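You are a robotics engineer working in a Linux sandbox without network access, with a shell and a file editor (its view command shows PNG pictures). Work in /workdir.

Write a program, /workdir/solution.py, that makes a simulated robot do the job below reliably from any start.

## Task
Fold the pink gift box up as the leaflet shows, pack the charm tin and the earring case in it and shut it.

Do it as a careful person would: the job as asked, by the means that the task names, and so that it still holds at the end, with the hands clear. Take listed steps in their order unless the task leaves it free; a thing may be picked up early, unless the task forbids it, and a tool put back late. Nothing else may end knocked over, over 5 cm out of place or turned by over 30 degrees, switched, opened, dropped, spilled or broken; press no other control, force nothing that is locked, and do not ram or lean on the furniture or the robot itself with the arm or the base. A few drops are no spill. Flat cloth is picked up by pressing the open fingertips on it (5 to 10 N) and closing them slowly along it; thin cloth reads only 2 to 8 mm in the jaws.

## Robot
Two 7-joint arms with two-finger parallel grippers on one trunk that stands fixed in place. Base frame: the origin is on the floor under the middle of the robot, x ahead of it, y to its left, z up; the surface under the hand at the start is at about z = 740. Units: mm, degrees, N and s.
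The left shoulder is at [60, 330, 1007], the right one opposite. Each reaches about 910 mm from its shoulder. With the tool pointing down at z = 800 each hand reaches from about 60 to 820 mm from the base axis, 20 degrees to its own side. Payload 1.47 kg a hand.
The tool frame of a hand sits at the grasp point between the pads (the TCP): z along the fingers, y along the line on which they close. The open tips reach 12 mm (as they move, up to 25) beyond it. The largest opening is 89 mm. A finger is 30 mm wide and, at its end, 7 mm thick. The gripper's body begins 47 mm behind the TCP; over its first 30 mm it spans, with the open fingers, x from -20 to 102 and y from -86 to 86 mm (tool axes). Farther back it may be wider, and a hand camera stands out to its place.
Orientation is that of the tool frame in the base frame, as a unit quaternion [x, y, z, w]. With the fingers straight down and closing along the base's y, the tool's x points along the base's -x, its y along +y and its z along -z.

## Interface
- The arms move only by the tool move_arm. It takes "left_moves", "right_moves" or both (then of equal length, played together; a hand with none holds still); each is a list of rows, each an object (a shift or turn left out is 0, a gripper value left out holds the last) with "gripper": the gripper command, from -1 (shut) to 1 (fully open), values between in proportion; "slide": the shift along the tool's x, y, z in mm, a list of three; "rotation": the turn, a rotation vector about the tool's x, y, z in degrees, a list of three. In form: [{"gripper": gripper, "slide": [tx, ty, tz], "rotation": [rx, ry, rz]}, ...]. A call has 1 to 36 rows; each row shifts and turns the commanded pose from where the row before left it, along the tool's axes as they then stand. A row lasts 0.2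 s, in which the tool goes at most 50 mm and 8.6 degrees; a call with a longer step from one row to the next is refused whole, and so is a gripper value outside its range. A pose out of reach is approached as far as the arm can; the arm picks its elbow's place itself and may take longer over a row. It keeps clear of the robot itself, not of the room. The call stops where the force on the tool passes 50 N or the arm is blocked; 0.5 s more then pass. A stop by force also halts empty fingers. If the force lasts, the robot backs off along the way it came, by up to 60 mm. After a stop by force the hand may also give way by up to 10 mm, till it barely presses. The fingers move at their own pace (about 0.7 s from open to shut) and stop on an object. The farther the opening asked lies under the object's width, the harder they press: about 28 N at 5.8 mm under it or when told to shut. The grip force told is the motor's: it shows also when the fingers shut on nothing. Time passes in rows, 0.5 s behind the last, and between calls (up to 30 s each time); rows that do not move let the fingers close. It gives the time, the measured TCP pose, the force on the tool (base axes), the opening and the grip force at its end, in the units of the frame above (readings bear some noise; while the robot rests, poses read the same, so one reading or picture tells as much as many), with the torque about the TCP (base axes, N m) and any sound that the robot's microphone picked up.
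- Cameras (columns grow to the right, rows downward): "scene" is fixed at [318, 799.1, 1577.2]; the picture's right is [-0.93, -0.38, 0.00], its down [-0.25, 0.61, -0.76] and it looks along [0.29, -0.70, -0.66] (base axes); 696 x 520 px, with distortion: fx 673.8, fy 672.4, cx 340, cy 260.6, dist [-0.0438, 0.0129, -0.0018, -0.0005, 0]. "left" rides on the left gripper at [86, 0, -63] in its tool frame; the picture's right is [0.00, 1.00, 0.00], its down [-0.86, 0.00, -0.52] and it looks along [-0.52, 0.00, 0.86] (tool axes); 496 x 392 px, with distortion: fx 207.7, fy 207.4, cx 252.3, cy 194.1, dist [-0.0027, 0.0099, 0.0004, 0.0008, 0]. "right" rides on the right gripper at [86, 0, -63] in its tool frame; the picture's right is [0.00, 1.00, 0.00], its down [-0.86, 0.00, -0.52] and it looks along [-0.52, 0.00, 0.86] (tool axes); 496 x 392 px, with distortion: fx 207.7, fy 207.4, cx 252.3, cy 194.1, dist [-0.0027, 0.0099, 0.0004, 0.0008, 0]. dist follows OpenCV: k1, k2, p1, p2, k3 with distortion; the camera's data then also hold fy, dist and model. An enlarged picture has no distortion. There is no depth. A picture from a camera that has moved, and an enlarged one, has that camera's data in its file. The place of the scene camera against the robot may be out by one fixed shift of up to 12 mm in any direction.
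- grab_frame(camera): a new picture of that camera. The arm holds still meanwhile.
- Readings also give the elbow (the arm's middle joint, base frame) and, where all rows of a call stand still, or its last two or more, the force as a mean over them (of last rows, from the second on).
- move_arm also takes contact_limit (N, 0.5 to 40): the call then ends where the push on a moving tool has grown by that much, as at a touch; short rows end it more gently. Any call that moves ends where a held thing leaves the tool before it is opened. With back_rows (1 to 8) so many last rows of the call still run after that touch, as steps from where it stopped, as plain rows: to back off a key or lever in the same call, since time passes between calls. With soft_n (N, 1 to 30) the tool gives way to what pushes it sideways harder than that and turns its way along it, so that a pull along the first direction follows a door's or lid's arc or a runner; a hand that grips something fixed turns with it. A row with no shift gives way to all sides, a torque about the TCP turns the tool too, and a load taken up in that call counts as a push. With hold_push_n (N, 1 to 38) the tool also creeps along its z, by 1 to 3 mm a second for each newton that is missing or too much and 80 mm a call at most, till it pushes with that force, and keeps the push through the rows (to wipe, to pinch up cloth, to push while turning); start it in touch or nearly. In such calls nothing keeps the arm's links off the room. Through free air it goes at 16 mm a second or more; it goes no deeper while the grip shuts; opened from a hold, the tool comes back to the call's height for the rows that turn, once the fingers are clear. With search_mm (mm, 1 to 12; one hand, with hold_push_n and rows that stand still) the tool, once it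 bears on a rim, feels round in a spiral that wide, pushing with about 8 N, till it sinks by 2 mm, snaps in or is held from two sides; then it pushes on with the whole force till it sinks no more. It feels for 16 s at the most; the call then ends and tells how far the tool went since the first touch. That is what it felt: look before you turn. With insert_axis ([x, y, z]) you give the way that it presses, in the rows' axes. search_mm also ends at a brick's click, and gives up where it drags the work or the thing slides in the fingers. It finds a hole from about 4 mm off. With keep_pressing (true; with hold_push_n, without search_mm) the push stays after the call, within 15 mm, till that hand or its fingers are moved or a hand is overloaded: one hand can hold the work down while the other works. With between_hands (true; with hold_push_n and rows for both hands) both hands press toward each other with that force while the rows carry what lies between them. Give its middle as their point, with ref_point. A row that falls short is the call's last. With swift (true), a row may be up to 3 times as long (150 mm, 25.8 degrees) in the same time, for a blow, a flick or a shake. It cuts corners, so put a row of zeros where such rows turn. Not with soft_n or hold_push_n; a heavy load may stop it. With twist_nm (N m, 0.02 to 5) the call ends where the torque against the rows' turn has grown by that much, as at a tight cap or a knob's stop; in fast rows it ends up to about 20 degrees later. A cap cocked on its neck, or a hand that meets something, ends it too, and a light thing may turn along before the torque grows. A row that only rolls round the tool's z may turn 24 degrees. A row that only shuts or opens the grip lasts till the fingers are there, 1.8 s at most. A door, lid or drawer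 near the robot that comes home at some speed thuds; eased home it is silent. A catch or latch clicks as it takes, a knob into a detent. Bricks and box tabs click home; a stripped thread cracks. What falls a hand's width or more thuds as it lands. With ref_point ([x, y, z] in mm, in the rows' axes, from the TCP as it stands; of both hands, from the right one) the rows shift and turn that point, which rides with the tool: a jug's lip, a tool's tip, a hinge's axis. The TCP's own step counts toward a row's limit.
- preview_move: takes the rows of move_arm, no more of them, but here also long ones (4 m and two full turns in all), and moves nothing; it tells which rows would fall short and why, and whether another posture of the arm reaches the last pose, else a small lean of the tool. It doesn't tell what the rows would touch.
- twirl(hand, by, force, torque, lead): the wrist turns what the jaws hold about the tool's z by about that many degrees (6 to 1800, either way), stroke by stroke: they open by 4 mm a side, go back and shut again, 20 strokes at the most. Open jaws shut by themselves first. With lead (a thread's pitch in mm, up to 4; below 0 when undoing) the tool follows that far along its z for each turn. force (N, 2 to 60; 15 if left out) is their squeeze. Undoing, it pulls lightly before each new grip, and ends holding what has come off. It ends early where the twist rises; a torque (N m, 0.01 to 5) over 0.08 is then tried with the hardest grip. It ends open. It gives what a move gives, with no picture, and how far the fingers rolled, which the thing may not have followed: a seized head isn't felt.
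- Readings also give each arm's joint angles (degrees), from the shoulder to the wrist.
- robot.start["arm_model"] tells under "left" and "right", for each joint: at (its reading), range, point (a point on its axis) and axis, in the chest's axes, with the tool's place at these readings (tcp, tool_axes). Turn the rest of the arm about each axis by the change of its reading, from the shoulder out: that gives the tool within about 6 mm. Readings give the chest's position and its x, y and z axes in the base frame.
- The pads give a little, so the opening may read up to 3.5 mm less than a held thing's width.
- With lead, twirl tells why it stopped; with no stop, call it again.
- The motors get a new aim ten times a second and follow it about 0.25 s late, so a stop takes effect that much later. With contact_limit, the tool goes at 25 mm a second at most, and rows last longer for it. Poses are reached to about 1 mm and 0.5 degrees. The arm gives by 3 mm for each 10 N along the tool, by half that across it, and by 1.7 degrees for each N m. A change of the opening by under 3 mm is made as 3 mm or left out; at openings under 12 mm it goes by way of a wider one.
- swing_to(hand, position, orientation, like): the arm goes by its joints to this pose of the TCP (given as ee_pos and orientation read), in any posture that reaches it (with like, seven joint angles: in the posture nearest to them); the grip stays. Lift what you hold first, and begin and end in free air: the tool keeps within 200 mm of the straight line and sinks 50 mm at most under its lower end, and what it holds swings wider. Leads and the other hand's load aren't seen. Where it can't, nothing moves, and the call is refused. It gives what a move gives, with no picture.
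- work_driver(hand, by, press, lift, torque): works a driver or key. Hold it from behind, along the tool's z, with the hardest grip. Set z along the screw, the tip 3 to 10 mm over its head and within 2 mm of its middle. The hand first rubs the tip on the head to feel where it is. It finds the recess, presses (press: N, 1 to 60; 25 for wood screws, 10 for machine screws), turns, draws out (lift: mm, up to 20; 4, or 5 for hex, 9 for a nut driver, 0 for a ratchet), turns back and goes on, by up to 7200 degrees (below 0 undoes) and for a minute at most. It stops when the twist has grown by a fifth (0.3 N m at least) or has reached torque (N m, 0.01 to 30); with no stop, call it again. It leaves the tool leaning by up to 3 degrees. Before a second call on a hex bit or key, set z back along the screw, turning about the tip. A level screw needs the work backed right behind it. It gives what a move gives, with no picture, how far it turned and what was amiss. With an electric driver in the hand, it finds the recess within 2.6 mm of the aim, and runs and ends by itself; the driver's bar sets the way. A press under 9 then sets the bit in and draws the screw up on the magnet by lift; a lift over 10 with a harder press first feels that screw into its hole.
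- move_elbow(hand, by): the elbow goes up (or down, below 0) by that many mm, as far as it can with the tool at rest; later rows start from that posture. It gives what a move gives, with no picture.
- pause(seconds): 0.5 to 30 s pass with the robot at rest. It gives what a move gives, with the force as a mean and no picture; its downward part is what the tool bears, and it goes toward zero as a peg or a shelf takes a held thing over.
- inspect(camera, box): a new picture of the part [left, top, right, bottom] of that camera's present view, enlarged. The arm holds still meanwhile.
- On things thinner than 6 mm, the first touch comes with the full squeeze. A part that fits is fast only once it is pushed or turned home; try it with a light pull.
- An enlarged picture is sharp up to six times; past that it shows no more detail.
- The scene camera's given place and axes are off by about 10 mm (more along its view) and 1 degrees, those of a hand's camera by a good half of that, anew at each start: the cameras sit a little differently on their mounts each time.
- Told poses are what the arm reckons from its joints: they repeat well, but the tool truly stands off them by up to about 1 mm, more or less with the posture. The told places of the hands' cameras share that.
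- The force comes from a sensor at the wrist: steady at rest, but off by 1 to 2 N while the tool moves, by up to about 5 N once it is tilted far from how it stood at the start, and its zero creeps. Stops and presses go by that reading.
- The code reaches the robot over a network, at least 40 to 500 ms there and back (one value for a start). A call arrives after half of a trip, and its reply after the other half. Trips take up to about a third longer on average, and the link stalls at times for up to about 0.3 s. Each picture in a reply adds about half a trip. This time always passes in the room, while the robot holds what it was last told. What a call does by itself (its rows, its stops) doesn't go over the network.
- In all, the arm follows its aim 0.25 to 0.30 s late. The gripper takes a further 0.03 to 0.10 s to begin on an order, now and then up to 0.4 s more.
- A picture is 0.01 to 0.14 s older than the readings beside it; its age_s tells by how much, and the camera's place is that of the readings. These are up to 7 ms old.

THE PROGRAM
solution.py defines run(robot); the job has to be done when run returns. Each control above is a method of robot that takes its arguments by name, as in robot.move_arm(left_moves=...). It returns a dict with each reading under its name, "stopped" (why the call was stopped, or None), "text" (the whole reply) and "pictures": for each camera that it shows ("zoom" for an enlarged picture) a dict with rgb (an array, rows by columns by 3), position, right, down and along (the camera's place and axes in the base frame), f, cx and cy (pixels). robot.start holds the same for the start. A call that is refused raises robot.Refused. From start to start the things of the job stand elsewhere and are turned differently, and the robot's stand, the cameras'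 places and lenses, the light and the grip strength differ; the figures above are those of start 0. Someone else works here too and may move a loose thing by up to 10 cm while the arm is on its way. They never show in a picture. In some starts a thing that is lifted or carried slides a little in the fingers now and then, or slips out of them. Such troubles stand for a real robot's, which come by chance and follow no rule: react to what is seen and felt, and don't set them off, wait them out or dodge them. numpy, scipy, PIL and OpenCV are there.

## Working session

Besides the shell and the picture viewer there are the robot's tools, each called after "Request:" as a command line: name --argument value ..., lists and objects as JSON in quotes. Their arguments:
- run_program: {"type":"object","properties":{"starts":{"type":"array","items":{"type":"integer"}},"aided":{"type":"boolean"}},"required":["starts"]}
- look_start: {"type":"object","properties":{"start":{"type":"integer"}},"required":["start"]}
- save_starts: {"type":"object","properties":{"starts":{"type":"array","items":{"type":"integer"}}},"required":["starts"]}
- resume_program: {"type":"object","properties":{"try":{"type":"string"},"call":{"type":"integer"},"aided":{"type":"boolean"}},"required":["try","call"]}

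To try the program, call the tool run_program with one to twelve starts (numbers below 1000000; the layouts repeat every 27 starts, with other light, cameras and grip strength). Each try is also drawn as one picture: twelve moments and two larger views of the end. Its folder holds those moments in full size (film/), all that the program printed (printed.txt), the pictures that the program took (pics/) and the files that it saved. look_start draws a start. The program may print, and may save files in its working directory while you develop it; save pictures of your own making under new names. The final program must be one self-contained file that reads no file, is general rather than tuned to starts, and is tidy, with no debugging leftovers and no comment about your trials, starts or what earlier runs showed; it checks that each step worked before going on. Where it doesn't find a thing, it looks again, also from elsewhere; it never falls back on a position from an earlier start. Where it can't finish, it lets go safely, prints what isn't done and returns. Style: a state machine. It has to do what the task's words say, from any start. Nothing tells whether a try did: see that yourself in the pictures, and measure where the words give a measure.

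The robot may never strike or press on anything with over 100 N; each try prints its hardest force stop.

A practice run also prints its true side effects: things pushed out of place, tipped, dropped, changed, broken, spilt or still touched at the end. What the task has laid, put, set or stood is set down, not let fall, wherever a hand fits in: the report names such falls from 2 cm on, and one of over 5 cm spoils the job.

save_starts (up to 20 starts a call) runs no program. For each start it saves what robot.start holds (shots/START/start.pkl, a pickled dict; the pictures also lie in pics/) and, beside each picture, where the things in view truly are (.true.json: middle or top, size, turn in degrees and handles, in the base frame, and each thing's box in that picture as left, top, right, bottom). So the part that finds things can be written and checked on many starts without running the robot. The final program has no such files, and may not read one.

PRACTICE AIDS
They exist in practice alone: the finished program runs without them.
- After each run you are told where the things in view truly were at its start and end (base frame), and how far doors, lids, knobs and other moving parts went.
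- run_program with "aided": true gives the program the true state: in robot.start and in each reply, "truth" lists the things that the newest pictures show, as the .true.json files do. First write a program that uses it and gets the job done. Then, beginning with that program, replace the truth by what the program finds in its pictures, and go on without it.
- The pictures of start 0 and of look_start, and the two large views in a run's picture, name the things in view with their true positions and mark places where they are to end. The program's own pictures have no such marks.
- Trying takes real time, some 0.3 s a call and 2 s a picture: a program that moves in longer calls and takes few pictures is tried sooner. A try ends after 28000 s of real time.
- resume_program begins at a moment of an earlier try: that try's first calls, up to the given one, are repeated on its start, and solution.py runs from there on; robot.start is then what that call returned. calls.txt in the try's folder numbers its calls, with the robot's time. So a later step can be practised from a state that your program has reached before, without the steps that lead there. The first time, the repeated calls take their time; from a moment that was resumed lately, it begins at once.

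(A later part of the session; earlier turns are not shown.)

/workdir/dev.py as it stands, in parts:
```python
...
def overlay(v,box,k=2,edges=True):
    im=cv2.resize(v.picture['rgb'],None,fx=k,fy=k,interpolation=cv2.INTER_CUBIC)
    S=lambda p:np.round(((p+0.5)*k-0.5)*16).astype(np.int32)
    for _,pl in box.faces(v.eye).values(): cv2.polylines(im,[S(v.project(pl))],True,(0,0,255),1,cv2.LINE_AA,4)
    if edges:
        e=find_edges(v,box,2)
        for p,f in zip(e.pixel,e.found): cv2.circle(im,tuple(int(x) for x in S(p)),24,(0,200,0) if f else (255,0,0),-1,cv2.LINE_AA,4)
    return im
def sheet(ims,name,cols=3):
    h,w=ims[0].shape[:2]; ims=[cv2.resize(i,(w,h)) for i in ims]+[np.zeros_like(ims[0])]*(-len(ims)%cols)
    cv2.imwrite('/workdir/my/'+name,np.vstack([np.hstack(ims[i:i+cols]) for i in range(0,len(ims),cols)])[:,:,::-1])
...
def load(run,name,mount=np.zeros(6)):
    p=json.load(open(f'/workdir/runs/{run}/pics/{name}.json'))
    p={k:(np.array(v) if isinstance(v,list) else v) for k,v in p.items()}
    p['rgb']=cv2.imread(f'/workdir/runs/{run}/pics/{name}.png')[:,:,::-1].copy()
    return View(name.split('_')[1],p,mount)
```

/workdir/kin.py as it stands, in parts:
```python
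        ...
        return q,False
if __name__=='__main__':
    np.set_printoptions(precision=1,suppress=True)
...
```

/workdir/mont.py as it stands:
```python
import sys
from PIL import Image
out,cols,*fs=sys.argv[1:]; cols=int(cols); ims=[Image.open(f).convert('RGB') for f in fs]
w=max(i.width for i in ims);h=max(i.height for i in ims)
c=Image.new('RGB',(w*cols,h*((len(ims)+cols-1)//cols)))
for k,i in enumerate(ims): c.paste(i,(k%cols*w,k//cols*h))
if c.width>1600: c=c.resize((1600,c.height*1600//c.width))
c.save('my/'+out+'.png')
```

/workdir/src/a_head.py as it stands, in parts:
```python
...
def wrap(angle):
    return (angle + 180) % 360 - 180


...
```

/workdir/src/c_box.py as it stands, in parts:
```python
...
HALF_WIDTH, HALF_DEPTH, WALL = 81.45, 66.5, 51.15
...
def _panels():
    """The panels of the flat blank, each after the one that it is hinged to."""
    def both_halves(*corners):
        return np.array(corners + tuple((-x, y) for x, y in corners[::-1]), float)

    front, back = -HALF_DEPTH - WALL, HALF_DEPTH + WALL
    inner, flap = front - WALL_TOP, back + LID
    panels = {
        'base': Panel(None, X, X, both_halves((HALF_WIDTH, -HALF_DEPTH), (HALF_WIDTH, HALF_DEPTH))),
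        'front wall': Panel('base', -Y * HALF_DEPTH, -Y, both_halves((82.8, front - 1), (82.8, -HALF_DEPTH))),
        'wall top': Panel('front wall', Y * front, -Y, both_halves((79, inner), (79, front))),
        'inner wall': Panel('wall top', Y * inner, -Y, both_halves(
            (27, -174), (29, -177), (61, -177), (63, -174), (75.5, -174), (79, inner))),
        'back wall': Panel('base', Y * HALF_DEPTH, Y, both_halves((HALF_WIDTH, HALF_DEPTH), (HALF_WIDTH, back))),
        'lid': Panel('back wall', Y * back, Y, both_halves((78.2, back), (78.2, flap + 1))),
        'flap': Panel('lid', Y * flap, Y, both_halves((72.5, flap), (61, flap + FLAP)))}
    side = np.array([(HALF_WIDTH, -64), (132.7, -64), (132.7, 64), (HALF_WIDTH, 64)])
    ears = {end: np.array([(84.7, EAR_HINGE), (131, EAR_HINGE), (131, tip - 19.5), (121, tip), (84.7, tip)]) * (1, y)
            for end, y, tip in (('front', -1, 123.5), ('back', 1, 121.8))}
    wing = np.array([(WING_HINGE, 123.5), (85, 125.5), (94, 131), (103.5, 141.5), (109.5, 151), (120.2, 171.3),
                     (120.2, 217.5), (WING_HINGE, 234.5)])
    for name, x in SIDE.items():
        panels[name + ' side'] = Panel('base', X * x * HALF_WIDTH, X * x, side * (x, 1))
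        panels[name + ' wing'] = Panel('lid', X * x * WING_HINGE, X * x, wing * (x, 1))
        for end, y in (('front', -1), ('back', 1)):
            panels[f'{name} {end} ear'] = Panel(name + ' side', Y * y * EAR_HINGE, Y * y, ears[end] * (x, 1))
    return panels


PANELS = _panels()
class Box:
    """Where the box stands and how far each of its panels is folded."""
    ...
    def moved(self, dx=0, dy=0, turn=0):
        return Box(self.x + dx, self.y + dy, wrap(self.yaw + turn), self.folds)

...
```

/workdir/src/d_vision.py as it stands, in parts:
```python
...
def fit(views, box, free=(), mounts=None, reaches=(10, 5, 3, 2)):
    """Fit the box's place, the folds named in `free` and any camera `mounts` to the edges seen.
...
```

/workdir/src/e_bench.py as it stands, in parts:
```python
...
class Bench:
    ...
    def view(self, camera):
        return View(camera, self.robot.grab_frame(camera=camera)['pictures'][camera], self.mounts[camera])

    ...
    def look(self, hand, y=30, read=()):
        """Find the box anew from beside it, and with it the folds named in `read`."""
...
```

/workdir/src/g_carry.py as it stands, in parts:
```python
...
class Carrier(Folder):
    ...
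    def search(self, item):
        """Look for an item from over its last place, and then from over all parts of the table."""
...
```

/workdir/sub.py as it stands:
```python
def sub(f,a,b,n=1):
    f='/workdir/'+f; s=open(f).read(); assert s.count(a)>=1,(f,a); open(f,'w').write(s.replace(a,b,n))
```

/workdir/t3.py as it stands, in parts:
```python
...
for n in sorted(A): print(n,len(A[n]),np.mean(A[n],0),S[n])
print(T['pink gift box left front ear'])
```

```bash
cd /workdir; cat > /tmp/a.py <<'E'
exec(open('/workdir/dev.py').read())
ims=[]
for run,st,pose,names in (('057_start19','014_228',(503,-20,0),('308_left','295_right')),('057_start14','017_210',(507,-25,0),('258_left','266_left'))):
  st,d,*_=pickle.load(open(f'/workdir/state/{st}.pkl','rb'))
  m=d['mounts']; box=Box(*d['box'][1:]); print(m)
  true=Box(*pose,box.folds)
  for n in names:
    v=load(run,n,m[n.split('_')[1]])
    loose=[k for k,a in true.folds.items() if abs(a)>3 and k not in d['locked']]
    b,sh=fit([v],true,loose); print(n,b.x,b.y,b.yaw,sh,{k:round(b.folds[k]) for k in loose})
    ims.append(overlay(v,b,3)[300:1000,300:1400])
sheet(ims,'a.png',2)
E
python3 /tmp/a.py
```

```text
{'left': array([ 0.35,  0.4 , -0.52, -7.11,  1.42, -1.71]), 'right': array([-0.25,  0.09, -0.57, -0.06,  4.22,  0.59]), 'scene': array([0., 0., 0., 0., 0., 0.])}
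308_left 503.86604872574003 -21.216313339565275 0.9457396745373501 0.7088607594936709 {'right wing': 94, 'left wing': 94}
295_right 502.30753263681817 -20.69241612544945 0.16773850458463357 0.75 {'right wing': 92, 'left wing': 96}
{'left': array([-0.19,  0.63, -0.18, -1.93, -4.83,  2.68]), 'right': array([-0.07, -0.16,  0.6 ,  0.39, -6.04, -7.01]), 'scene': array([0., 0., 0., 0., 0., 0.])}
258_left 507.8974050614433 -24.413020714898295 0.45421570997359595 0.6212121212121212 {'flap': 61, 'right wing': 92, 'left wing': 96}
266_left 508.23479308551447 -25.021045334235694 -0.07332063948109635 0.6454183266932271 {'flap': 60, 'right wing': 94, 'left wing': 94}
```

View /workdir/my/a.png

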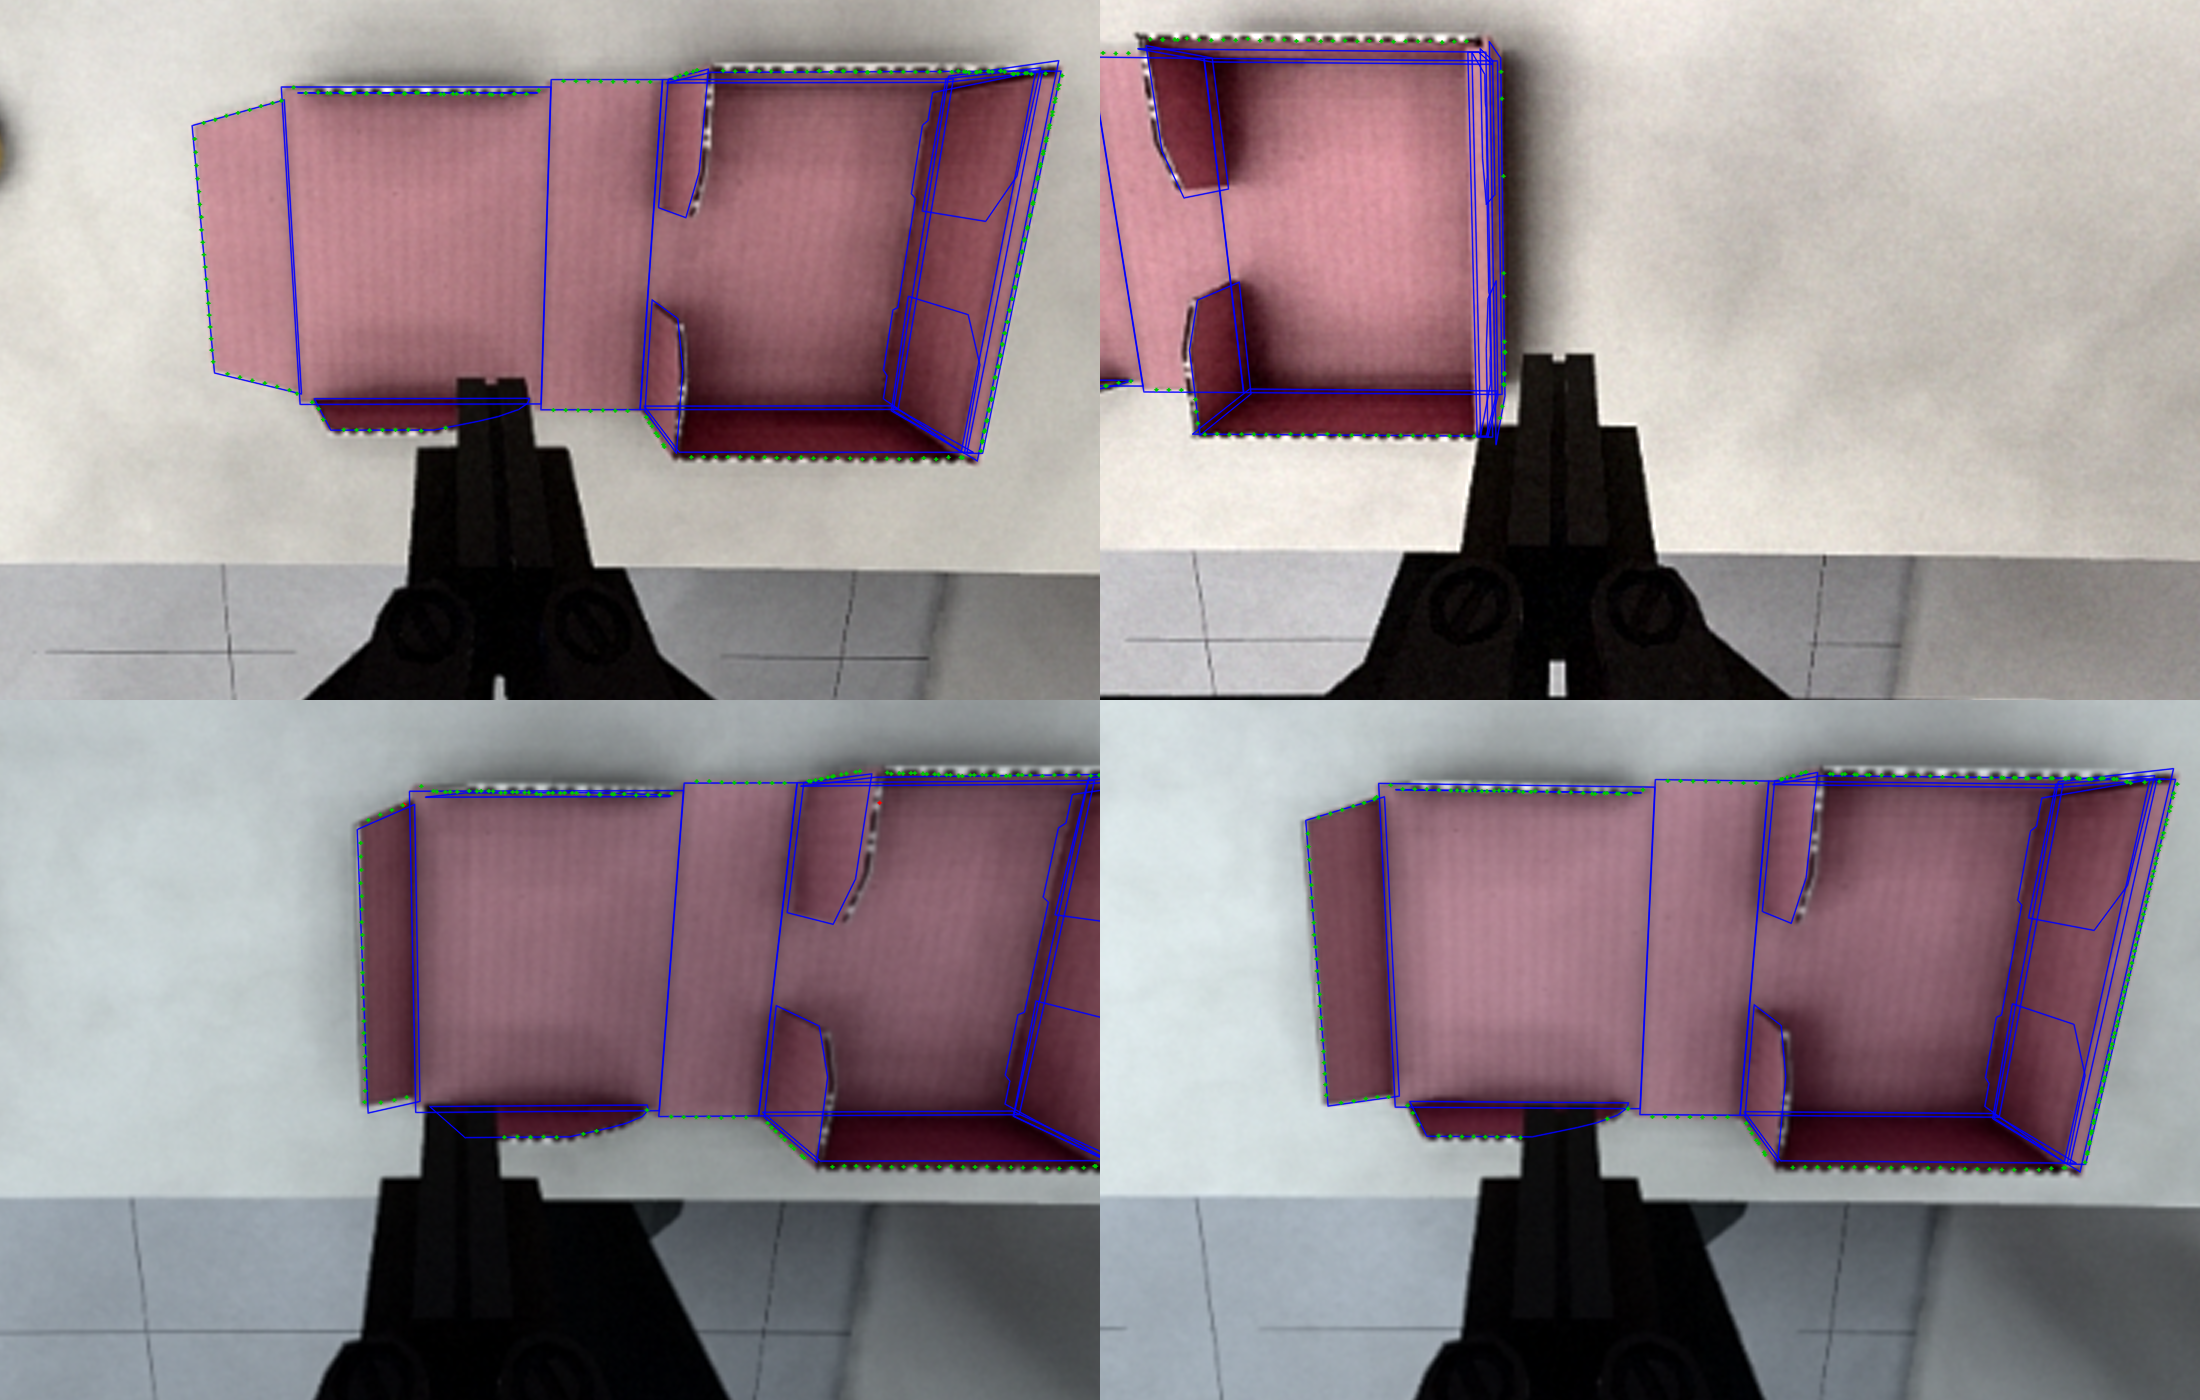

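```bash
cd /workdir; cat > looks.py <<'E'
# offline regression of look(): python3 looks.py LOG...
import sys,re,os
exec(open('/workdir/dev.py').read())
SHORT=lambda n:'LID' if n=='lid' else ''.join(w[0] for w in n.replace('lid ','').split()).upper()
LONG={SHORT(n):n for n in PANELS}
def cases(log):
    L=open(f'/workdir/logs/{log:03d}.txt').read().split('\n'); run=L[0].split()[1].split('/')[-1]
    calls=[int(l.split()[0]) for l in open(f'/workdir/runs/{run}/calls.txt') if 'grab_frame' in l]
    pics=sorted(f[:-4] for f in os.listdir(f'/workdir/runs/{run}/pics') if f.endswith('png') and not f.startswith('000'))
    assert len(calls)==len(pics),(len(calls),len(pics))
    sts=sorted(glob.glob(f'/workdir/state/{log:03d}_*.pkl'))
    if not sts: return
    m=pickle.load(open(sts[0],'rb'))[1]['mounts']
    for l in L:
        if ' look ' not in l[:12]: continue
        n=int(l.split()[0]); g=re.search(r'true \[(.*?), (.*?), .*?\] (\S+)',l)
        folds=dict.fromkeys(PANELS,0.0); folds.update({LONG[k]:float(a) for k,a,b in re.findall(r'(\w+)=(-?\d+)/(-?\d+)',l)})
        name=pics[calls.index(n)]
        yield n,load(run,name,m[name.split('_')[1]]),Box(*map(float,g.groups()),folds)
if __name__=='__main__':
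  for log in map(int,sys.argv[1:]):
    for n,v,true in cases(log):
        loose=[k for k,a in true.folds.items() if abs(a)>3 and not (true.folds['inner wall']>80 and k in('front wall','wall top','inner wall','left front ear','right front ear'))]
        if not loose: continue
        o=f'{log} {n} {v.camera[0]}'
        for dx,dy in((2,2),(0,17),(0,-17),(17,0)):
            b,sh=fit([v],true.moved(dx,dy)); b,sh=fit([v],b,loose); o+=f' | {b.x-true.x:5.1f} {b.y-true.y:5.1f} {wrap(b.yaw-true.yaw):4.1f} {sh:.2f}'
        print(o)
E
python3 - <<'E'
from sub import sub
sub('src/c_box.py',"both_halves((78.2, back), (78.2, flap + 1))","both_halves((75.7, back), (75.7, flap))")
sub('src/c_box.py',"both_halves((HALF_WIDTH, -HALF_DEPTH), (HALF_WIDTH, HALF_DEPTH))","both_halves((80.1, -HALF_DEPTH), (80.1, HALF_DEPTH))")
sub('src/d_vision.py',"< 1.2)","< 1.5)")
E
time python3 looks.py 14 16 17
```

```text
14 123 r |  -0.2  -0.9  0.6 0.87 |  -0.2  -0.9  0.6 0.87 |  -0.2  -0.9  0.6 0.87 |  -0.2  -0.9  0.6 0.87
14 128 l |   0.1  -0.5  0.6 0.89 |   0.1  -0.5  0.6 0.89 |   0.1  -0.5  0.6 0.89 |   0.1  -0.5  0.6 0.89
14 137 l |  -0.4  -1.5  0.7 0.89 |  -0.4  -1.5  0.7 0.89 |  -0.4  -1.5  0.7 0.89 |  -0.4  -1.5  0.7 0.89
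14 145 l |  -0.0  -1.0  0.6 0.86 |  -0.0  -1.0  0.6 0.86 |  -0.0  -1.0  0.6 0.86 |  -0.0  -1.0  0.6 0.86
14 150 r |   0.2  -0.4  0.5 0.86 |   0.2  -0.4  0.5 0.86 |   0.2  -0.3  0.5 0.86 |   0.2  -0.3  0.5 0.86
14 158 r |  -0.2  -0.7  0.6 0.86 |  -0.2  -0.7  0.6 0.86 |  -0.2  -0.7  0.6 0.86 |  -0.2  -0.7  0.6 0.86
14 164 r |   0.1  -0.4  0.7 0.96 |   0.1  -0.4  0.7 0.96 |   0.1  -0.4  0.7 0.96 |   0.1  -0.4  0.7 0.96
14 168 r |   0.3  -0.6  0.8 0.88 |   0.3  -0.6  0.8 0.88 |   0.3  -0.6  0.8 0.88 |   0.3  -0.6  0.8 0.88
14 195 r |  -0.8  -0.4 -0.0 0.93 |  -1.1   0.3 -0.3 0.96 |  -0.8  -0.4 -0.0 0.93 |  -0.8  -0.4 -0.0 0.93
14 201 r |  -0.7  -1.1  0.0 0.93 |  -0.7  -1.1  0.0 0.93 |  -0.7  -1.1  0.0 0.94 |  -0.7  -1.1  0.0 0.94
14 211 r |  -0.5  -0.9  0.1 0.86 |   0.0  10.7  0.8 0.59 |  -0.5  -0.9  0.1 0.86 |  -0.5  -0.9  0.1 0.86
14 217 l |  -0.7  -1.5  0.2 0.99 |  -0.7  -1.5  0.2 0.99 |  -0.7  -1.5  0.2 0.99 |  -0.7  -1.5  0.2 0.99
14 228 l |  -1.4  -1.8  0.2 0.95 |  -1.4  -1.8  0.2 0.95 |  -1.4  -1.8  0.2 0.95 |  -1.4  -1.8  0.2 0.95
14 231 r |  -1.0  -0.6  0.0 0.93 |  -1.4  11.0  0.5 0.75 |  -1.0  -0.6  0.0 0.93 |  -0.9  -0.6  0.0 0.93
14 239 l |   0.5  -0.2  0.3 0.95 |   0.5  -0.2  0.3 0.95 |   0.5  -0.2  0.3 0.95 |   0.5  -0.2  0.3 0.95
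14 243 l |  -0.2  -0.6  0.3 0.96 |  -0.3  -0.9  0.3 0.95 |  -0.3  -0.8  0.3 0.95 |  -0.3  -0.7  0.3 0.96
14 246 r |   0.5  -0.1  0.2 0.99 |   0.5  -0.1  0.2 0.99 |   0.5  -0.1  0.2 0.99 |  17.6   0.1  0.5 0.14
14 249 r |   0.3   0.2  0.1 0.99 |   0.3   0.2  0.1 0.99 |   0.3   0.2  0.1 0.99 |   0.3   0.2  0.1 0.99
14 257 l |  -0.0  -0.7  0.6 0.96 |   0.0  -0.6  0.6 0.95 |  -0.0  -0.7  0.6 0.96 |  -0.0  -0.7  0.6 0.96
14 261 l |  -0.5  -0.5  0.6 0.96 |  -0.5  -0.5  0.6 0.95 |  -0.5  -1.1  0.6 0.96 |  -0.5  -0.5  0.6 0.95
14 264 l |  -0.7  -1.2  0.6 0.97 |  -0.7  -1.2  0.6 0.97 |  -0.7  -1.2  0.6 0.97 |  -0.7  -1.3  0.6 0.96
16 116 r |   1.0   0.2 -0.6 0.90 |   1.0   0.2 -0.6 0.90 |   1.0   0.2 -0.6 0.90 |   1.0   0.2 -0.6 0.90
16 122 l |   0.2   0.4 -0.0 0.89 |   0.2   0.4 -0.0 0.89 |   0.2   0.4 -0.0 0.89 |   0.2   0.4 -0.0 0.89
16 131 l |   0.6  -0.2 -0.1 0.90 |   0.6  -0.2 -0.1 0.90 |   0.6  -0.2 -0.1 0.90 |   0.6  -0.2 -0.1 0.90
16 139 l |   0.5  -0.1 -0.1 0.86 |   0.5  -0.1 -0.1 0.86 |   0.5  -0.1 -0.1 0.86 |   0.5  -0.1 -0.1 0.86
16 145 r |   0.7   0.3 -0.7 0.87 |   0.7   0.3 -0.7 0.87 |   0.7   0.3 -0.7 0.87 |   0.7   0.3 -0.7 0.87
16 153 r |   0.3   0.2 -0.7 0.87 |   0.3   0.2 -0.7 0.87 |   0.3   0.2 -0.7 0.87 |   0.3   0.2 -0.7 0.87
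16 159 r |   0.8   0.8 -0.8 0.95 |   0.8   0.8 -0.8 0.95 |   0.8   0.8 -0.8 0.95 |   0.8   0.8 -0.8 0.95
16 164 r |   1.2   0.7 -0.8 0.88 |   1.2   0.7 -0.8 0.88 |   1.2   0.7 -0.8 0.88 |   1.2   0.7 -0.8 0.88
16 193 r |  -0.2   0.7  0.1 0.86 |  -0.6  15.3  0.2 0.49 |  -0.2   0.7  0.1 0.86 |  -0.2   0.7  0.1 0.86
16 199 r |   0.3   1.1  0.2 0.83 |   0.3   1.1  0.2 0.83 |   0.3   1.1  0.2 0.83 |   0.3   1.1  0.2 0.83
16 209 r |   0.4   0.8 -0.6 0.84 |  -0.0   8.4  0.9 0.55 |   0.4   0.8 -0.6 0.84 |   0.4   0.8 -0.6 0.84
16 216 l |   0.6   0.6 -0.1 0.88 |   0.6   0.7 -0.1 0.87 |  -0.3 -10.1 -0.6 0.46 |   0.6   0.6 -0.1 0.88
16 226 l |   0.2  -0.4 -0.3 0.82 |   0.2  -0.4 -0.3 0.82 |  -1.1 -11.3 -1.5 0.56 |   0.2  -0.4 -0.3 0.82
16 229 r |  -0.7   0.6 -0.1 0.89 |  -1.0  13.5  0.3 0.67 |  -0.7   0.6 -0.1 0.89 |  -0.7   0.6 -0.1 0.89
16 237 l |   1.6  -0.5  0.1 0.87 |   1.6  -0.5  0.1 0.87 |   1.6  -0.5  0.1 0.87 |   1.6  -0.5  0.1 0.87
16 243 l |   1.6  -0.2  0.2 0.97 |   1.6  -0.2  0.2 0.97 |   1.6  -0.2  0.2 0.95 |   1.6  -0.2  0.2 0.95
16 252 l |   0.5  -1.4  0.0 0.91 |   0.5  -1.4  0.0 0.90 |   0.5  -1.4  0.0 0.90 |   0.5  -1.4  0.0 0.90
16 258 l |   1.2  -0.7  0.3 0.91 |   1.2  -0.7  0.3 0.89 |   1.2  -0.7  0.3 0.91 |   1.2  -0.7  0.3 0.90
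16 267 l |   1.0  -0.4 -0.2 0.91 |   1.0  -0.4 -0.2 0.89 |   1.0  -0.4 -0.2 0.89 |   1.0  -0.4 -0.2 0.91
16 286 l |   0.3  -1.0  0.1 0.95 |   0.3  -1.0  0.1 0.95 |   0.3  -1.0  0.1 0.95 |   0.3  -1.0  0.1 0.95
16 304 r |   1.1  -0.3 -0.2 0.98 |   1.1  -0.3 -0.2 0.98 |   1.1  -0.3 -0.2 0.98 |   1.1  -0.3 -0.2 0.98
16 310 l |   0.8  -1.0  0.2 0.93 |   0.8  -1.1  0.2 0.93 |   0.8  -1.1  0.2 0.93 |   0.8  -1.0  0.2 0.93
16 323 l |  -1.5  -0.1  0.0 0.94 |  -1.5  -0.1  0.0 0.94 |  -1.5  -0.1  0.0 0.94 |  -1.5  -0.1  0.0 0.94
17 68 r |   1.0   0.4 -0.7 0.89 |   1.0   0.4 -0.7 0.89 |   1.0   0.4 -0.7 0.89 |   1.0   0.4 -0.7 0.89
17 74 l |   0.4   0.5 -0.7 0.89 |   0.4   0.5 -0.7 0.89 |   0.4   0.5 -0.7 0.89 |   0.4   0.5 -0.7 0.89
17 83 l |   0.6   0.6 -0.5 0.90 |   0.6   0.6 -0.5 0.90 |   0.6   0.6 -0.5 0.90 |   0.6   0.6 -0.5 0.90
17 91 l |   0.5   0.0 -0.6 0.89 |   0.5   0.0 -0.6 0.89 |   0.5   0.0 -0.6 0.89 |   0.5   0.0 -0.6 0.89
17 97 r |   0.8   0.1 -0.6 0.87 |   0.8   0.1 -0.6 0.87 |   0.8   0.1 -0.6 0.87 |   0.8   0.1 -0.6 0.87
17 105 r |   0.3   1.1 -0.6 0.89 |   0.3   1.1 -0.6 0.89 |   0.3   1.1 -0.6 0.89 |   0.3   1.1 -0.6 0.89
17 111 r |   1.0   0.6 -0.1 0.96 |   1.0   0.6 -0.1 0.96 |   1.0   0.6 -0.1 0.96 |   1.0   0.6 -0.1 0.96
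17 117 r |   1.0   0.5 -0.1 0.86 |   1.0   0.5 -0.1 0.86 |   1.0   0.5 -0.1 0.86 |   1.0   0.5 -0.1 0.86
17 145 r |   1.2   0.5 -0.5 0.96 |   0.9   2.3 -1.0 0.91 |   1.2   0.5 -0.5 0.96 |   1.2   0.5 -0.5 0.96
17 151 r |   0.7   1.5 -0.5 0.94 |   0.9  10.2 -0.4 0.53 |   0.7   1.6 -0.5 0.94 |   0.7   1.5 -0.5 0.94
17 167 r |   0.5   2.4 -0.4 0.90 |   0.6  13.8  0.3 0.58 |   0.5   2.4 -0.4 0.90 |   0.5   2.4 -0.4 0.90
17 173 l |   0.3   1.4 -0.3 0.94 |   0.3   1.4 -0.3 0.94 |   0.3   1.4 -0.3 0.94 |   0.3   1.4 -0.3 0.94
17 183 l |  -0.5   1.5 -0.4 0.92 |  -0.5   1.5 -0.4 0.92 |  -1.1 -11.5 -1.2 0.59 |  -0.5   1.5 -0.4 0.92
17 186 r |   1.2   0.8 -0.7 0.94 |   0.8  12.1 -0.9 0.62 |   1.2   0.8 -0.7 0.94 |   1.2   0.8 -0.7 0.94
17 194 l |   0.0   0.2 -0.6 0.96 |   0.0   0.2 -0.6 0.96 |   0.0   0.2 -0.6 0.96 |   0.0   0.2 -0.6 0.96
17 201 l |  -1.2  -0.1 -0.7 0.99 |  -1.2  -0.1 -0.7 0.99 |  -1.2  -0.1 -0.7 0.99 |  -1.2  -0.1 -0.7 0.99
17 210 l |  -0.8   0.6 -0.7 0.98 |  -0.8   0.6 -0.7 0.98 |  -0.8   0.6 -0.7 0.98 |  -0.8   0.6 -0.7 0.98
17 216 l |  -0.2   0.4 -0.4 0.93 |  -0.2   0.4 -0.4 0.93 |  -0.2   0.4 -0.4 0.93 |  -0.2   0.4 -0.4 0.93
17 221 l |  -0.3   0.5 -0.4 0.96 |  -0.3   0.5 -0.4 0.95 |  -0.2   0.5 -0.4 0.96 |  -0.3   0.5 -0.4 0.96
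17 224 l |  -0.1   0.6 -0.5 0.95 |  -0.1   0.6 -0.5 0.95 |  -0.1   0.6 -0.5 0.95 |  -0.1   0.6 -0.5 0.95
17 227 l |  -0.2   0.2 -0.4 0.93 |  -0.2   0.2 -0.4 0.93 |  -0.2   0.2 -0.4 0.93 |  -0.2   0.2 -0.4 0.93
real	0m45.175s
user	0m45.160s
sys	0m0.131s
```

```bash
cd /workdir; ./lg 17 200 | grep -vE ' look ' | sed -n '12,48p' | cut -c1-190; ./lg 16 200 | tail -32 | cut -c1-170
```

```text
58 press r[126.3 28.2 189.7] F[0.1 0. 0.3] oF[-1.9 -5.3 21.7] w0.0 | -91.0 err[-0.5 0. ] -0.8 
64 lift_edge r[125.9 0.5 51.6] F[0.1 -0.3 0. ] oF[-1.1 -4. 20.9] w0.0 | -91.0 err[0.2 0.2] -0.8 RS=19/0
66 sweep r[138.2 0.2 28.7] F[0.1 -0.1 0.2] oF[-1.3 -4. 21.4] w0.0 | -91.0 err[0.2 0.2] -0.8 RS=69/0
73 press r[38.2 -0.8 6. ] F[0.7 -4.6 26.1] oF[0.1 -0. -0.5] w0.0 | -91.0 err[-0.4 1. ] -0.7 RS=69/69
79 lift_edge l[-123.2 -1. 50.5] F[0.2 0.1 -0.9] oF[1.2 -4.1 26. ] w0.0 | -91.0 err[-1.5 0.4] -0.7 RS=69/69 LS=20/0
81 sweep l[-136. -0.5 29.1] F[0.2 0.4 -0.7] oF[1.6 -3.9 25.8] w0.0 | -91.0 err[-1.5 0.4] -0.7 RS=69/69 LS=70/0
83 == fold_sides -> fold_ears | -91.0 err[-0.6 0.6] -0.5 RS=69/69 LS=70/70
86 sweep_ear l[-31.4 -50.8 13.4] F[-0.1 -0. -0.7] oF[1.3 -3.3 25.6] w0.0 | -91.0 err[-0.6 0.6] -0.5 RS=69/69 LS=64/70 LFE=120/0
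89 sweep_ear l[-31.9 50.2 12.8] F[0.2 0.4 -0.4] oF[1. -3.2 25.7] w0.0 | -91.0 err[0.4 -0.4] -0.5 RS=69/69 LS=59/70 LFE=81/0 LBE=118/0
96 press r[127. 28. 189.7] F[0.3 0.1 0.1] oF[-1.9 -3.8 24.4] w0.0 | -91.0 err[-1.1 2.5] -0.6 RS=69/69 LS=59/60 LFE=81/80
100 sweep_ear r[35.2 -51.4 12.9] F[0. -0.2 0. ] oF[-0.3 -2.5 23.7] w0.0 | -91.0 err[-0.1 0.7] -0.6 RS=63/69 RFE=120/0 LS=59/60 LFE=81/81
103 sweep_ear r[34. 48.8 13. ] F[0.2 -0.1 0.2] oF[-0.3 -2.5 23.6] w0.0 | -91.0 err[-1.1 -0.3] -0.6 RS=54/69 RFE=82/0 RBE=120/0 LS=59/60 LFE=81/81
108 stand_sides | -91.0 err[-1.2 2.3] -0.6 RS=70/54 RFE=81/84 RBE=92/90 LS=71/60 LFE=81/81
111 == fold_ears -> roll_front_wall | -91.0 err[-0.6 0.9] -0.1 RS=70/70 RFE=81/84 RBE=92/90 LS=71/72 LFE=81/81
116 press r[127.5 27.6 189.5] F[0.3 0.1 0.2] oF[-0.9 -2.2 19.9] w0.0 | -91.0 err[-0.6 0.9] -0.1 RS=70/70 RFE=81/84 RBE=92/90 LS=71/72 LFE=81/81
121 crease_front_wall r[19.7 -157.8 31.9] F[0.5 0.1 0.4] oF[-0.5 -1.4 19.3] w0.0 | -91.0 err[-0.5 -0.1] -0.1 FW=43/0 RS=69/70 RFE=82/85 RBE=92/90 LS=70/72 LFE=81/81
123 bear_on_back_ears l[1.9 64.2 35.4] F[0.5 0.4 8.7] oF[0.4 0.1 0.3] w78.8 | -90.0 err[-0.5 0.9] -1.1 FW=40/0 RS=92/70 RFE=88/85 RBE=92/90 LS=92/72 LFE=88/81 LBE=94/90
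128 roll_inner_wall r[48.4 -63. 9.2] F[-0.2 3.2 4.3] oF[0.3 -0. 4.4] w9.2 | -91.0 err[-0.5 -0.1] -0.1 FW=90/0 WT=71/0 IW=109/0 RS=92/70 RFE=90/85 RBE=100/90 LS=92/72 LFE=90/81 LBE=98/90
129 stop stopped in row 2 (left hand): the held thing left the tool; 
140 !! heard: click, click
142 press_tabs_home l[-50.5 -63.7 62.5] F[0.3 0.1 -0.4] oF[0.3 -0.2 0.3] w0.0 | -91.0 err[4.5 1. ] -0.1 FW=89/0 WT=91/0 IW=88/0 RS=89/70 RFE=90/85 RBE=92/90 LS=89/72 LFE=90/81
145 == roll_front_wall -> fold_wings | -91.0 err[-1.9 1. ] -0.9 RBE=92/90
150 press r[125.4 148.5 190.1] F[0.1 -0.1 0.2] oF[-0.9 -3.6 23.2] w0.0 | -91.0 err[-1.9 1. ] -0.9 RBE=92/90
162 lift_edge r[115.5 193.9 45.7] F[0.4 -0.4 -0.3] oF[-1. -2.9 23. ] w0.0 | -91.0 err[-3.8 -0.5] -0.8 RW=19/0 RBE=92/90
165 sweep r[113.1 194.1 32. ] F[0.2 -0.2 0.1] oF[-1.2 -2.8 23. ] w0.0 | -91.0 err[-3.8 -0.5] -0.8 RW=94/0 RBE=92/90
172 press r[35.6 188.6 6.6] F[-0.4 -3. 22.7] oF[-0. 0.2 -0.1] w0.0 | -91.0 err[-2.6 2.4] -0.7 RW=94/90 RBE=92/90
178 lift_edge l[-114.8 193.8 44.7] F[0.5 0.3 -0.3] oF[0. -2.7 22.9] w0.0 | -91.0 err[-0.7 0.3] -0.1 RW=94/91 RBE=92/90 LW=17/0
181 sweep l[-112.5 193.9 28.8] F[0.1 0.3 -0.3] oF[0. -2.6 23. ] w0.0 | -91.0 err[-0.7 -0.7] -0.1 RW=94/91 RBE=92/90 LW=94/0
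183 == fold_wings -> turn_box | -91.0 err[-0.5 -0.5] -0.1 RW=94/92 RBE=92/90 LW=94/90
191 carry_by_front_wall r[25.4 -63.8 28.8] F[-0.2 -0.2 0.1] oF[0.6 0. -0.5] w35.5 | 0.0 err[-4. 1.] 0.0 RW=93/92 LW=94/94
194 == turn_box -> fold_flap | 0.0 err[0.8 0.1] -0.3 RW=93/94 LW=94/94
200 press r[0.1 163.3 3.5] F[-0.7 0.5 24.1] oF[0.5 -0.3 -0.1] w0.0 | 0.0 err[0.8 0.1] -0.3 RW=93/94 LW=94/94
206 lift_edge l[0.4 278.2 44.8] F[0.6 -0.1 -0.6] oF[-1.1 -0.5 24.5] w0.0 | 0.0 err[-1.4 0.9] -0.7 F=21/0 RW=93/94 LW=94/94
208 sweep l[0. 295.2 17.9] F[0.8 -0.1 -0.4] oF[-1.2 -0.5 24.7] w0.0 | 0.0 err[-1.4 0.9] -0.7 F=62/0 RW=93/94 LW=94/94
210 == fold_flap -> raise_back_wall | 0.0 err[0.6 4. ] 0.4 F=62/66 RW=93/91 LW=94/97
215 press r[-0.6 -72.8 53.3] F[-4.4 -1.1 24.1] oF[0.6 -0.2 -0.5] w0.0 | 0.0 err[2.6 6.9] 0.4 F=62/66 RW=93/91 LW=94/97
216 raise_back_wall TROUBLE the box is not to be seen as it should be | 0.0 err[2.6 6.9] 0.4 F=62/66 RW=93/91 LW=94/97
242 press r[-1.1 163.5 3.1] F[-2.8 -0.3 22.9] oF[-0.3 -0.1 0.1] w0.0 | 0.0 err[1.6 -0.1] 0.2 WT=92/90 RW=92/92 LW=93/94
243 look 0.87 | 0.0 err[1.5 -0.2] 0.2 WT=92/90 RW=92/92 LW=93/94
248 lift_edge l[-1.2 278.2 43.4] F[-0.3 -0.6 -0.1] oF[-2.7 -1.2 23. ] w0.0 | 0.0 err[0.5 0.8] 0.2 WT=92/90 F=20/0 RW=92/92 LW=93/94
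250 sweep l[-0.9 296. 18.1] F[-0.1 -0.1 0.1] oF[-2.9 -1.3 23.5] w0.0 | 0.0 err[0.5 0.8] 0.2 WT=92/90 F=63/0 RW=92/92 LW=93/94
252 look 0.89 | 0.0 err[0.7 -1. ] 0.3 WT=92/90 F=63/63 RW=92/92 LW=93/95
252 == fold_flap -> raise_back_wall | 0.0 err[0.7 -1. ] 0.3 WT=92/90 F=63/63 RW=92/92 LW=93/95
257 press r[-0.7 -72.9 50.7] F[-4.7 -1.1 23.6] oF[-0.2 -0.2 0. ] w0.0 | 0.0 err[2.7 1. ] 0.3 WT=92/90 F=63/63 RW=92/92 LW=93/95
258 look 0.82 | 0.0 err[1.1 -0.2] 0.5 WT=92/90 F=63/64 RW=92/92 LW=93/94
262 lift_lid_by_flap l[-1.7 235.6 137.7] F[-0.3 -0.1 -0.1] oF[-2.8 -0.4 22.5] w40.0 | 1.0 err[1.1 -0.2] -0.5 LID=14/0 F=59/64 RW=92/92 LW=93/94
265 crease_back_wall l[-1.8 210.3 67. ] F[-0.4 -0.6 -0.2] oF[-0.8 0.1 20.4] w0.0 | 1.0 err[0.1 -1.2] -0.5 BW=28/0 LID=16/0 F=63/64 RW=92/92 LW=93/94
267 look 0.74 | 1.0 err[0.9 -0.8] -0.1 BW=28/37 LID=16/3 F=63/64 RW=92/93 LW=93/95
267 == raise_back_wall -> pack_tin | 1.0 err[0.9 -0.8] -0.1 BW=28/37 LID=16/3 F=63/64 RW=92/93 LW=93/95
273 take[('charm', ([685.9, 349.2]), 3.7, [686.0, 349.0, 749.0]), ('earri', ([626., -305.]), 0, [625.0, -306.0, 748.0])] l[168.6 369. 2.8] F[-0.3 -0.1 0.1] oF[-0.2 -0.1 0
278 offset_in_hand[0. 0. 0.] l[163.6 -0.5 68.9] F[-0.5 0. -0.4] oF[-0.2 0.1 0.2] w49.7 | 0.0 err[1.9 -0.9] 0.9 BW=26/37 LID=15/3 F=63/64 RW=92/93 LW=93/95
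281 stop stopped in row 7 (left hand): the force on the tool changed 
283 set_down[('charm', ([559.9, -18.2]), 0, [560.0, -19.0, 751.0]), ('earri', ([626., -305.]), 0, [625.0, -306.0, 748.0])] l[37.6 2.5 83.2] F[-0.4 0. -0.1] oF[-0.1 0.1 0.
286 look 0.81 | 0.0 err[0.7 -0.6] 0.1 BW=26/34 LID=15/3 F=63/67 RW=92/94 LW=93/98
286 == pack_tin -> pack_case | 0.0 err[0.7 -0.6] 0.1 BW=26/34 LID=15/3 F=63/67 RW=92/94 LW=93/98
292 take[('charm', ([558.8, -19.1]), 4.5, [560.0, -19.0, 751.0]), ('earri', ([625.9, -304.5]), 5.2, [626.0, -307.0, 749.0])] r[104.9 -283.7 3.9] F[0.1 0.2 0.3] oF[-0.4 0.
296 offset_in_hand[0. 0. 0.] r[-30.8 -141. 70. ] F[0.2 0.1 -0.3] oF[-0.4 0. -0.1] w45.4 | 0.0 err[0.7 -0.6] 0.1 BW=26/34 LID=15/3 F=63/67 RW=92/94 LW=93/98
299 stop stopped in row 7 (right hand): the force on the tool changed
301 set_down[('charm', ([558.8, -19.1]), 4.5, [560.0, -19.0, 751.0]), ('earri', ([489.7, -18.6]), 0, [491.0, -19.0, 751.0])] r[-30.9 2.2 82.9] F[-0. 0.4 0.3] oF[-0.3 0.1 
304 look 0.91 | 0.0 err[0.7 -0.3] 0.1 BW=26/27 LID=15/3 F=63/67 RW=92/94 LW=93/89
304 == pack_case -> shut_lid | 0.0 err[0.7 -0.3] 0.1 BW=26/27 LID=15/3 F=63/67 RW=92/94 LW=93/89
309 press r[-1.6 -72.8 50.1] F[-5.2 -0.2 23.9] oF[-0.5 0.2 0. ] w0.0 | 0.0 err[0.7 -0.3] 0.1 BW=26/27 LID=15/3 F=63/67 RW=92/94 LW=93/89
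310 look 0.80 | 0.0 err[0.9 -0.6] 0.2 BW=26/32 LID=15/3 F=63/72 RW=92/93 LW=93/93
313 lower_lid l[-0.2 44.4 62.4] F[-0.7 1.4 0.6] oF[-3.3 -0.5 23. ] w65.5 | 0.0 err[0.9 -0.6] 0.2 BW=90/32 LID=57/3 F=63/72 RW=92/93 LW=93/93
316 stop stopped in row 3 (left hand): the held thing left the tool; 
320 tuck_flap l[-0.8 43.8 104.1] F[-0.3 0. -0.4] oF[-1.4 0.7 0.6] w62.3 | 0.0 err[1.9 4.4] 0.2 BW=88/32 LID=93/3 F=87/72 RW=92/93 LW=93/93
323 look 0.76 | 0.0 err[1.1 -0.4] -0.0 BW=88/86 LID=93/93 F=87/88 RW=92/93 LW=93/93
324 == shut_lid -> END | 0.0 err[1.1 -0.4] -0.0 BW=88/86 LID=93/93 F=87/88 RW=92/93 LW=93/93
324 end t=763 Sun Dec 27 14:40:51 2026 | 0.0 err[1.1 -0.4] -0.0 BW=88/86 LID=93/93 F=87/88 RW=92/93 LW=93/93
```

```bash
cd /workdir; cat > pic.py <<'E'
import os,sys
def pic(run,call):
    calls=[int(l.split()[0]) for l in open(f'/workdir/runs/{run}/calls.txt') if 'grab_frame' in l]
    pics=sorted(f[:-4] for f in os.listdir(f'/workdir/runs/{run}/pics') if f.endswith('png') and not f.startswith('000'))
    calls=calls[-len(pics):]
    return pics[calls.index(max(c for c in calls if c<=call))]
if __name__=='__main__': print(*[f'runs/{sys.argv[1]}/pics/{pic(sys.argv[1],int(c))}.png' for c in sys.argv[2:]])
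E
python3 mont.py a 3 $(python3 pic.py 057_start22 278 296 284) $(python3 pic.py 056_start21 243 261 267)
```

```text
(no output)
```

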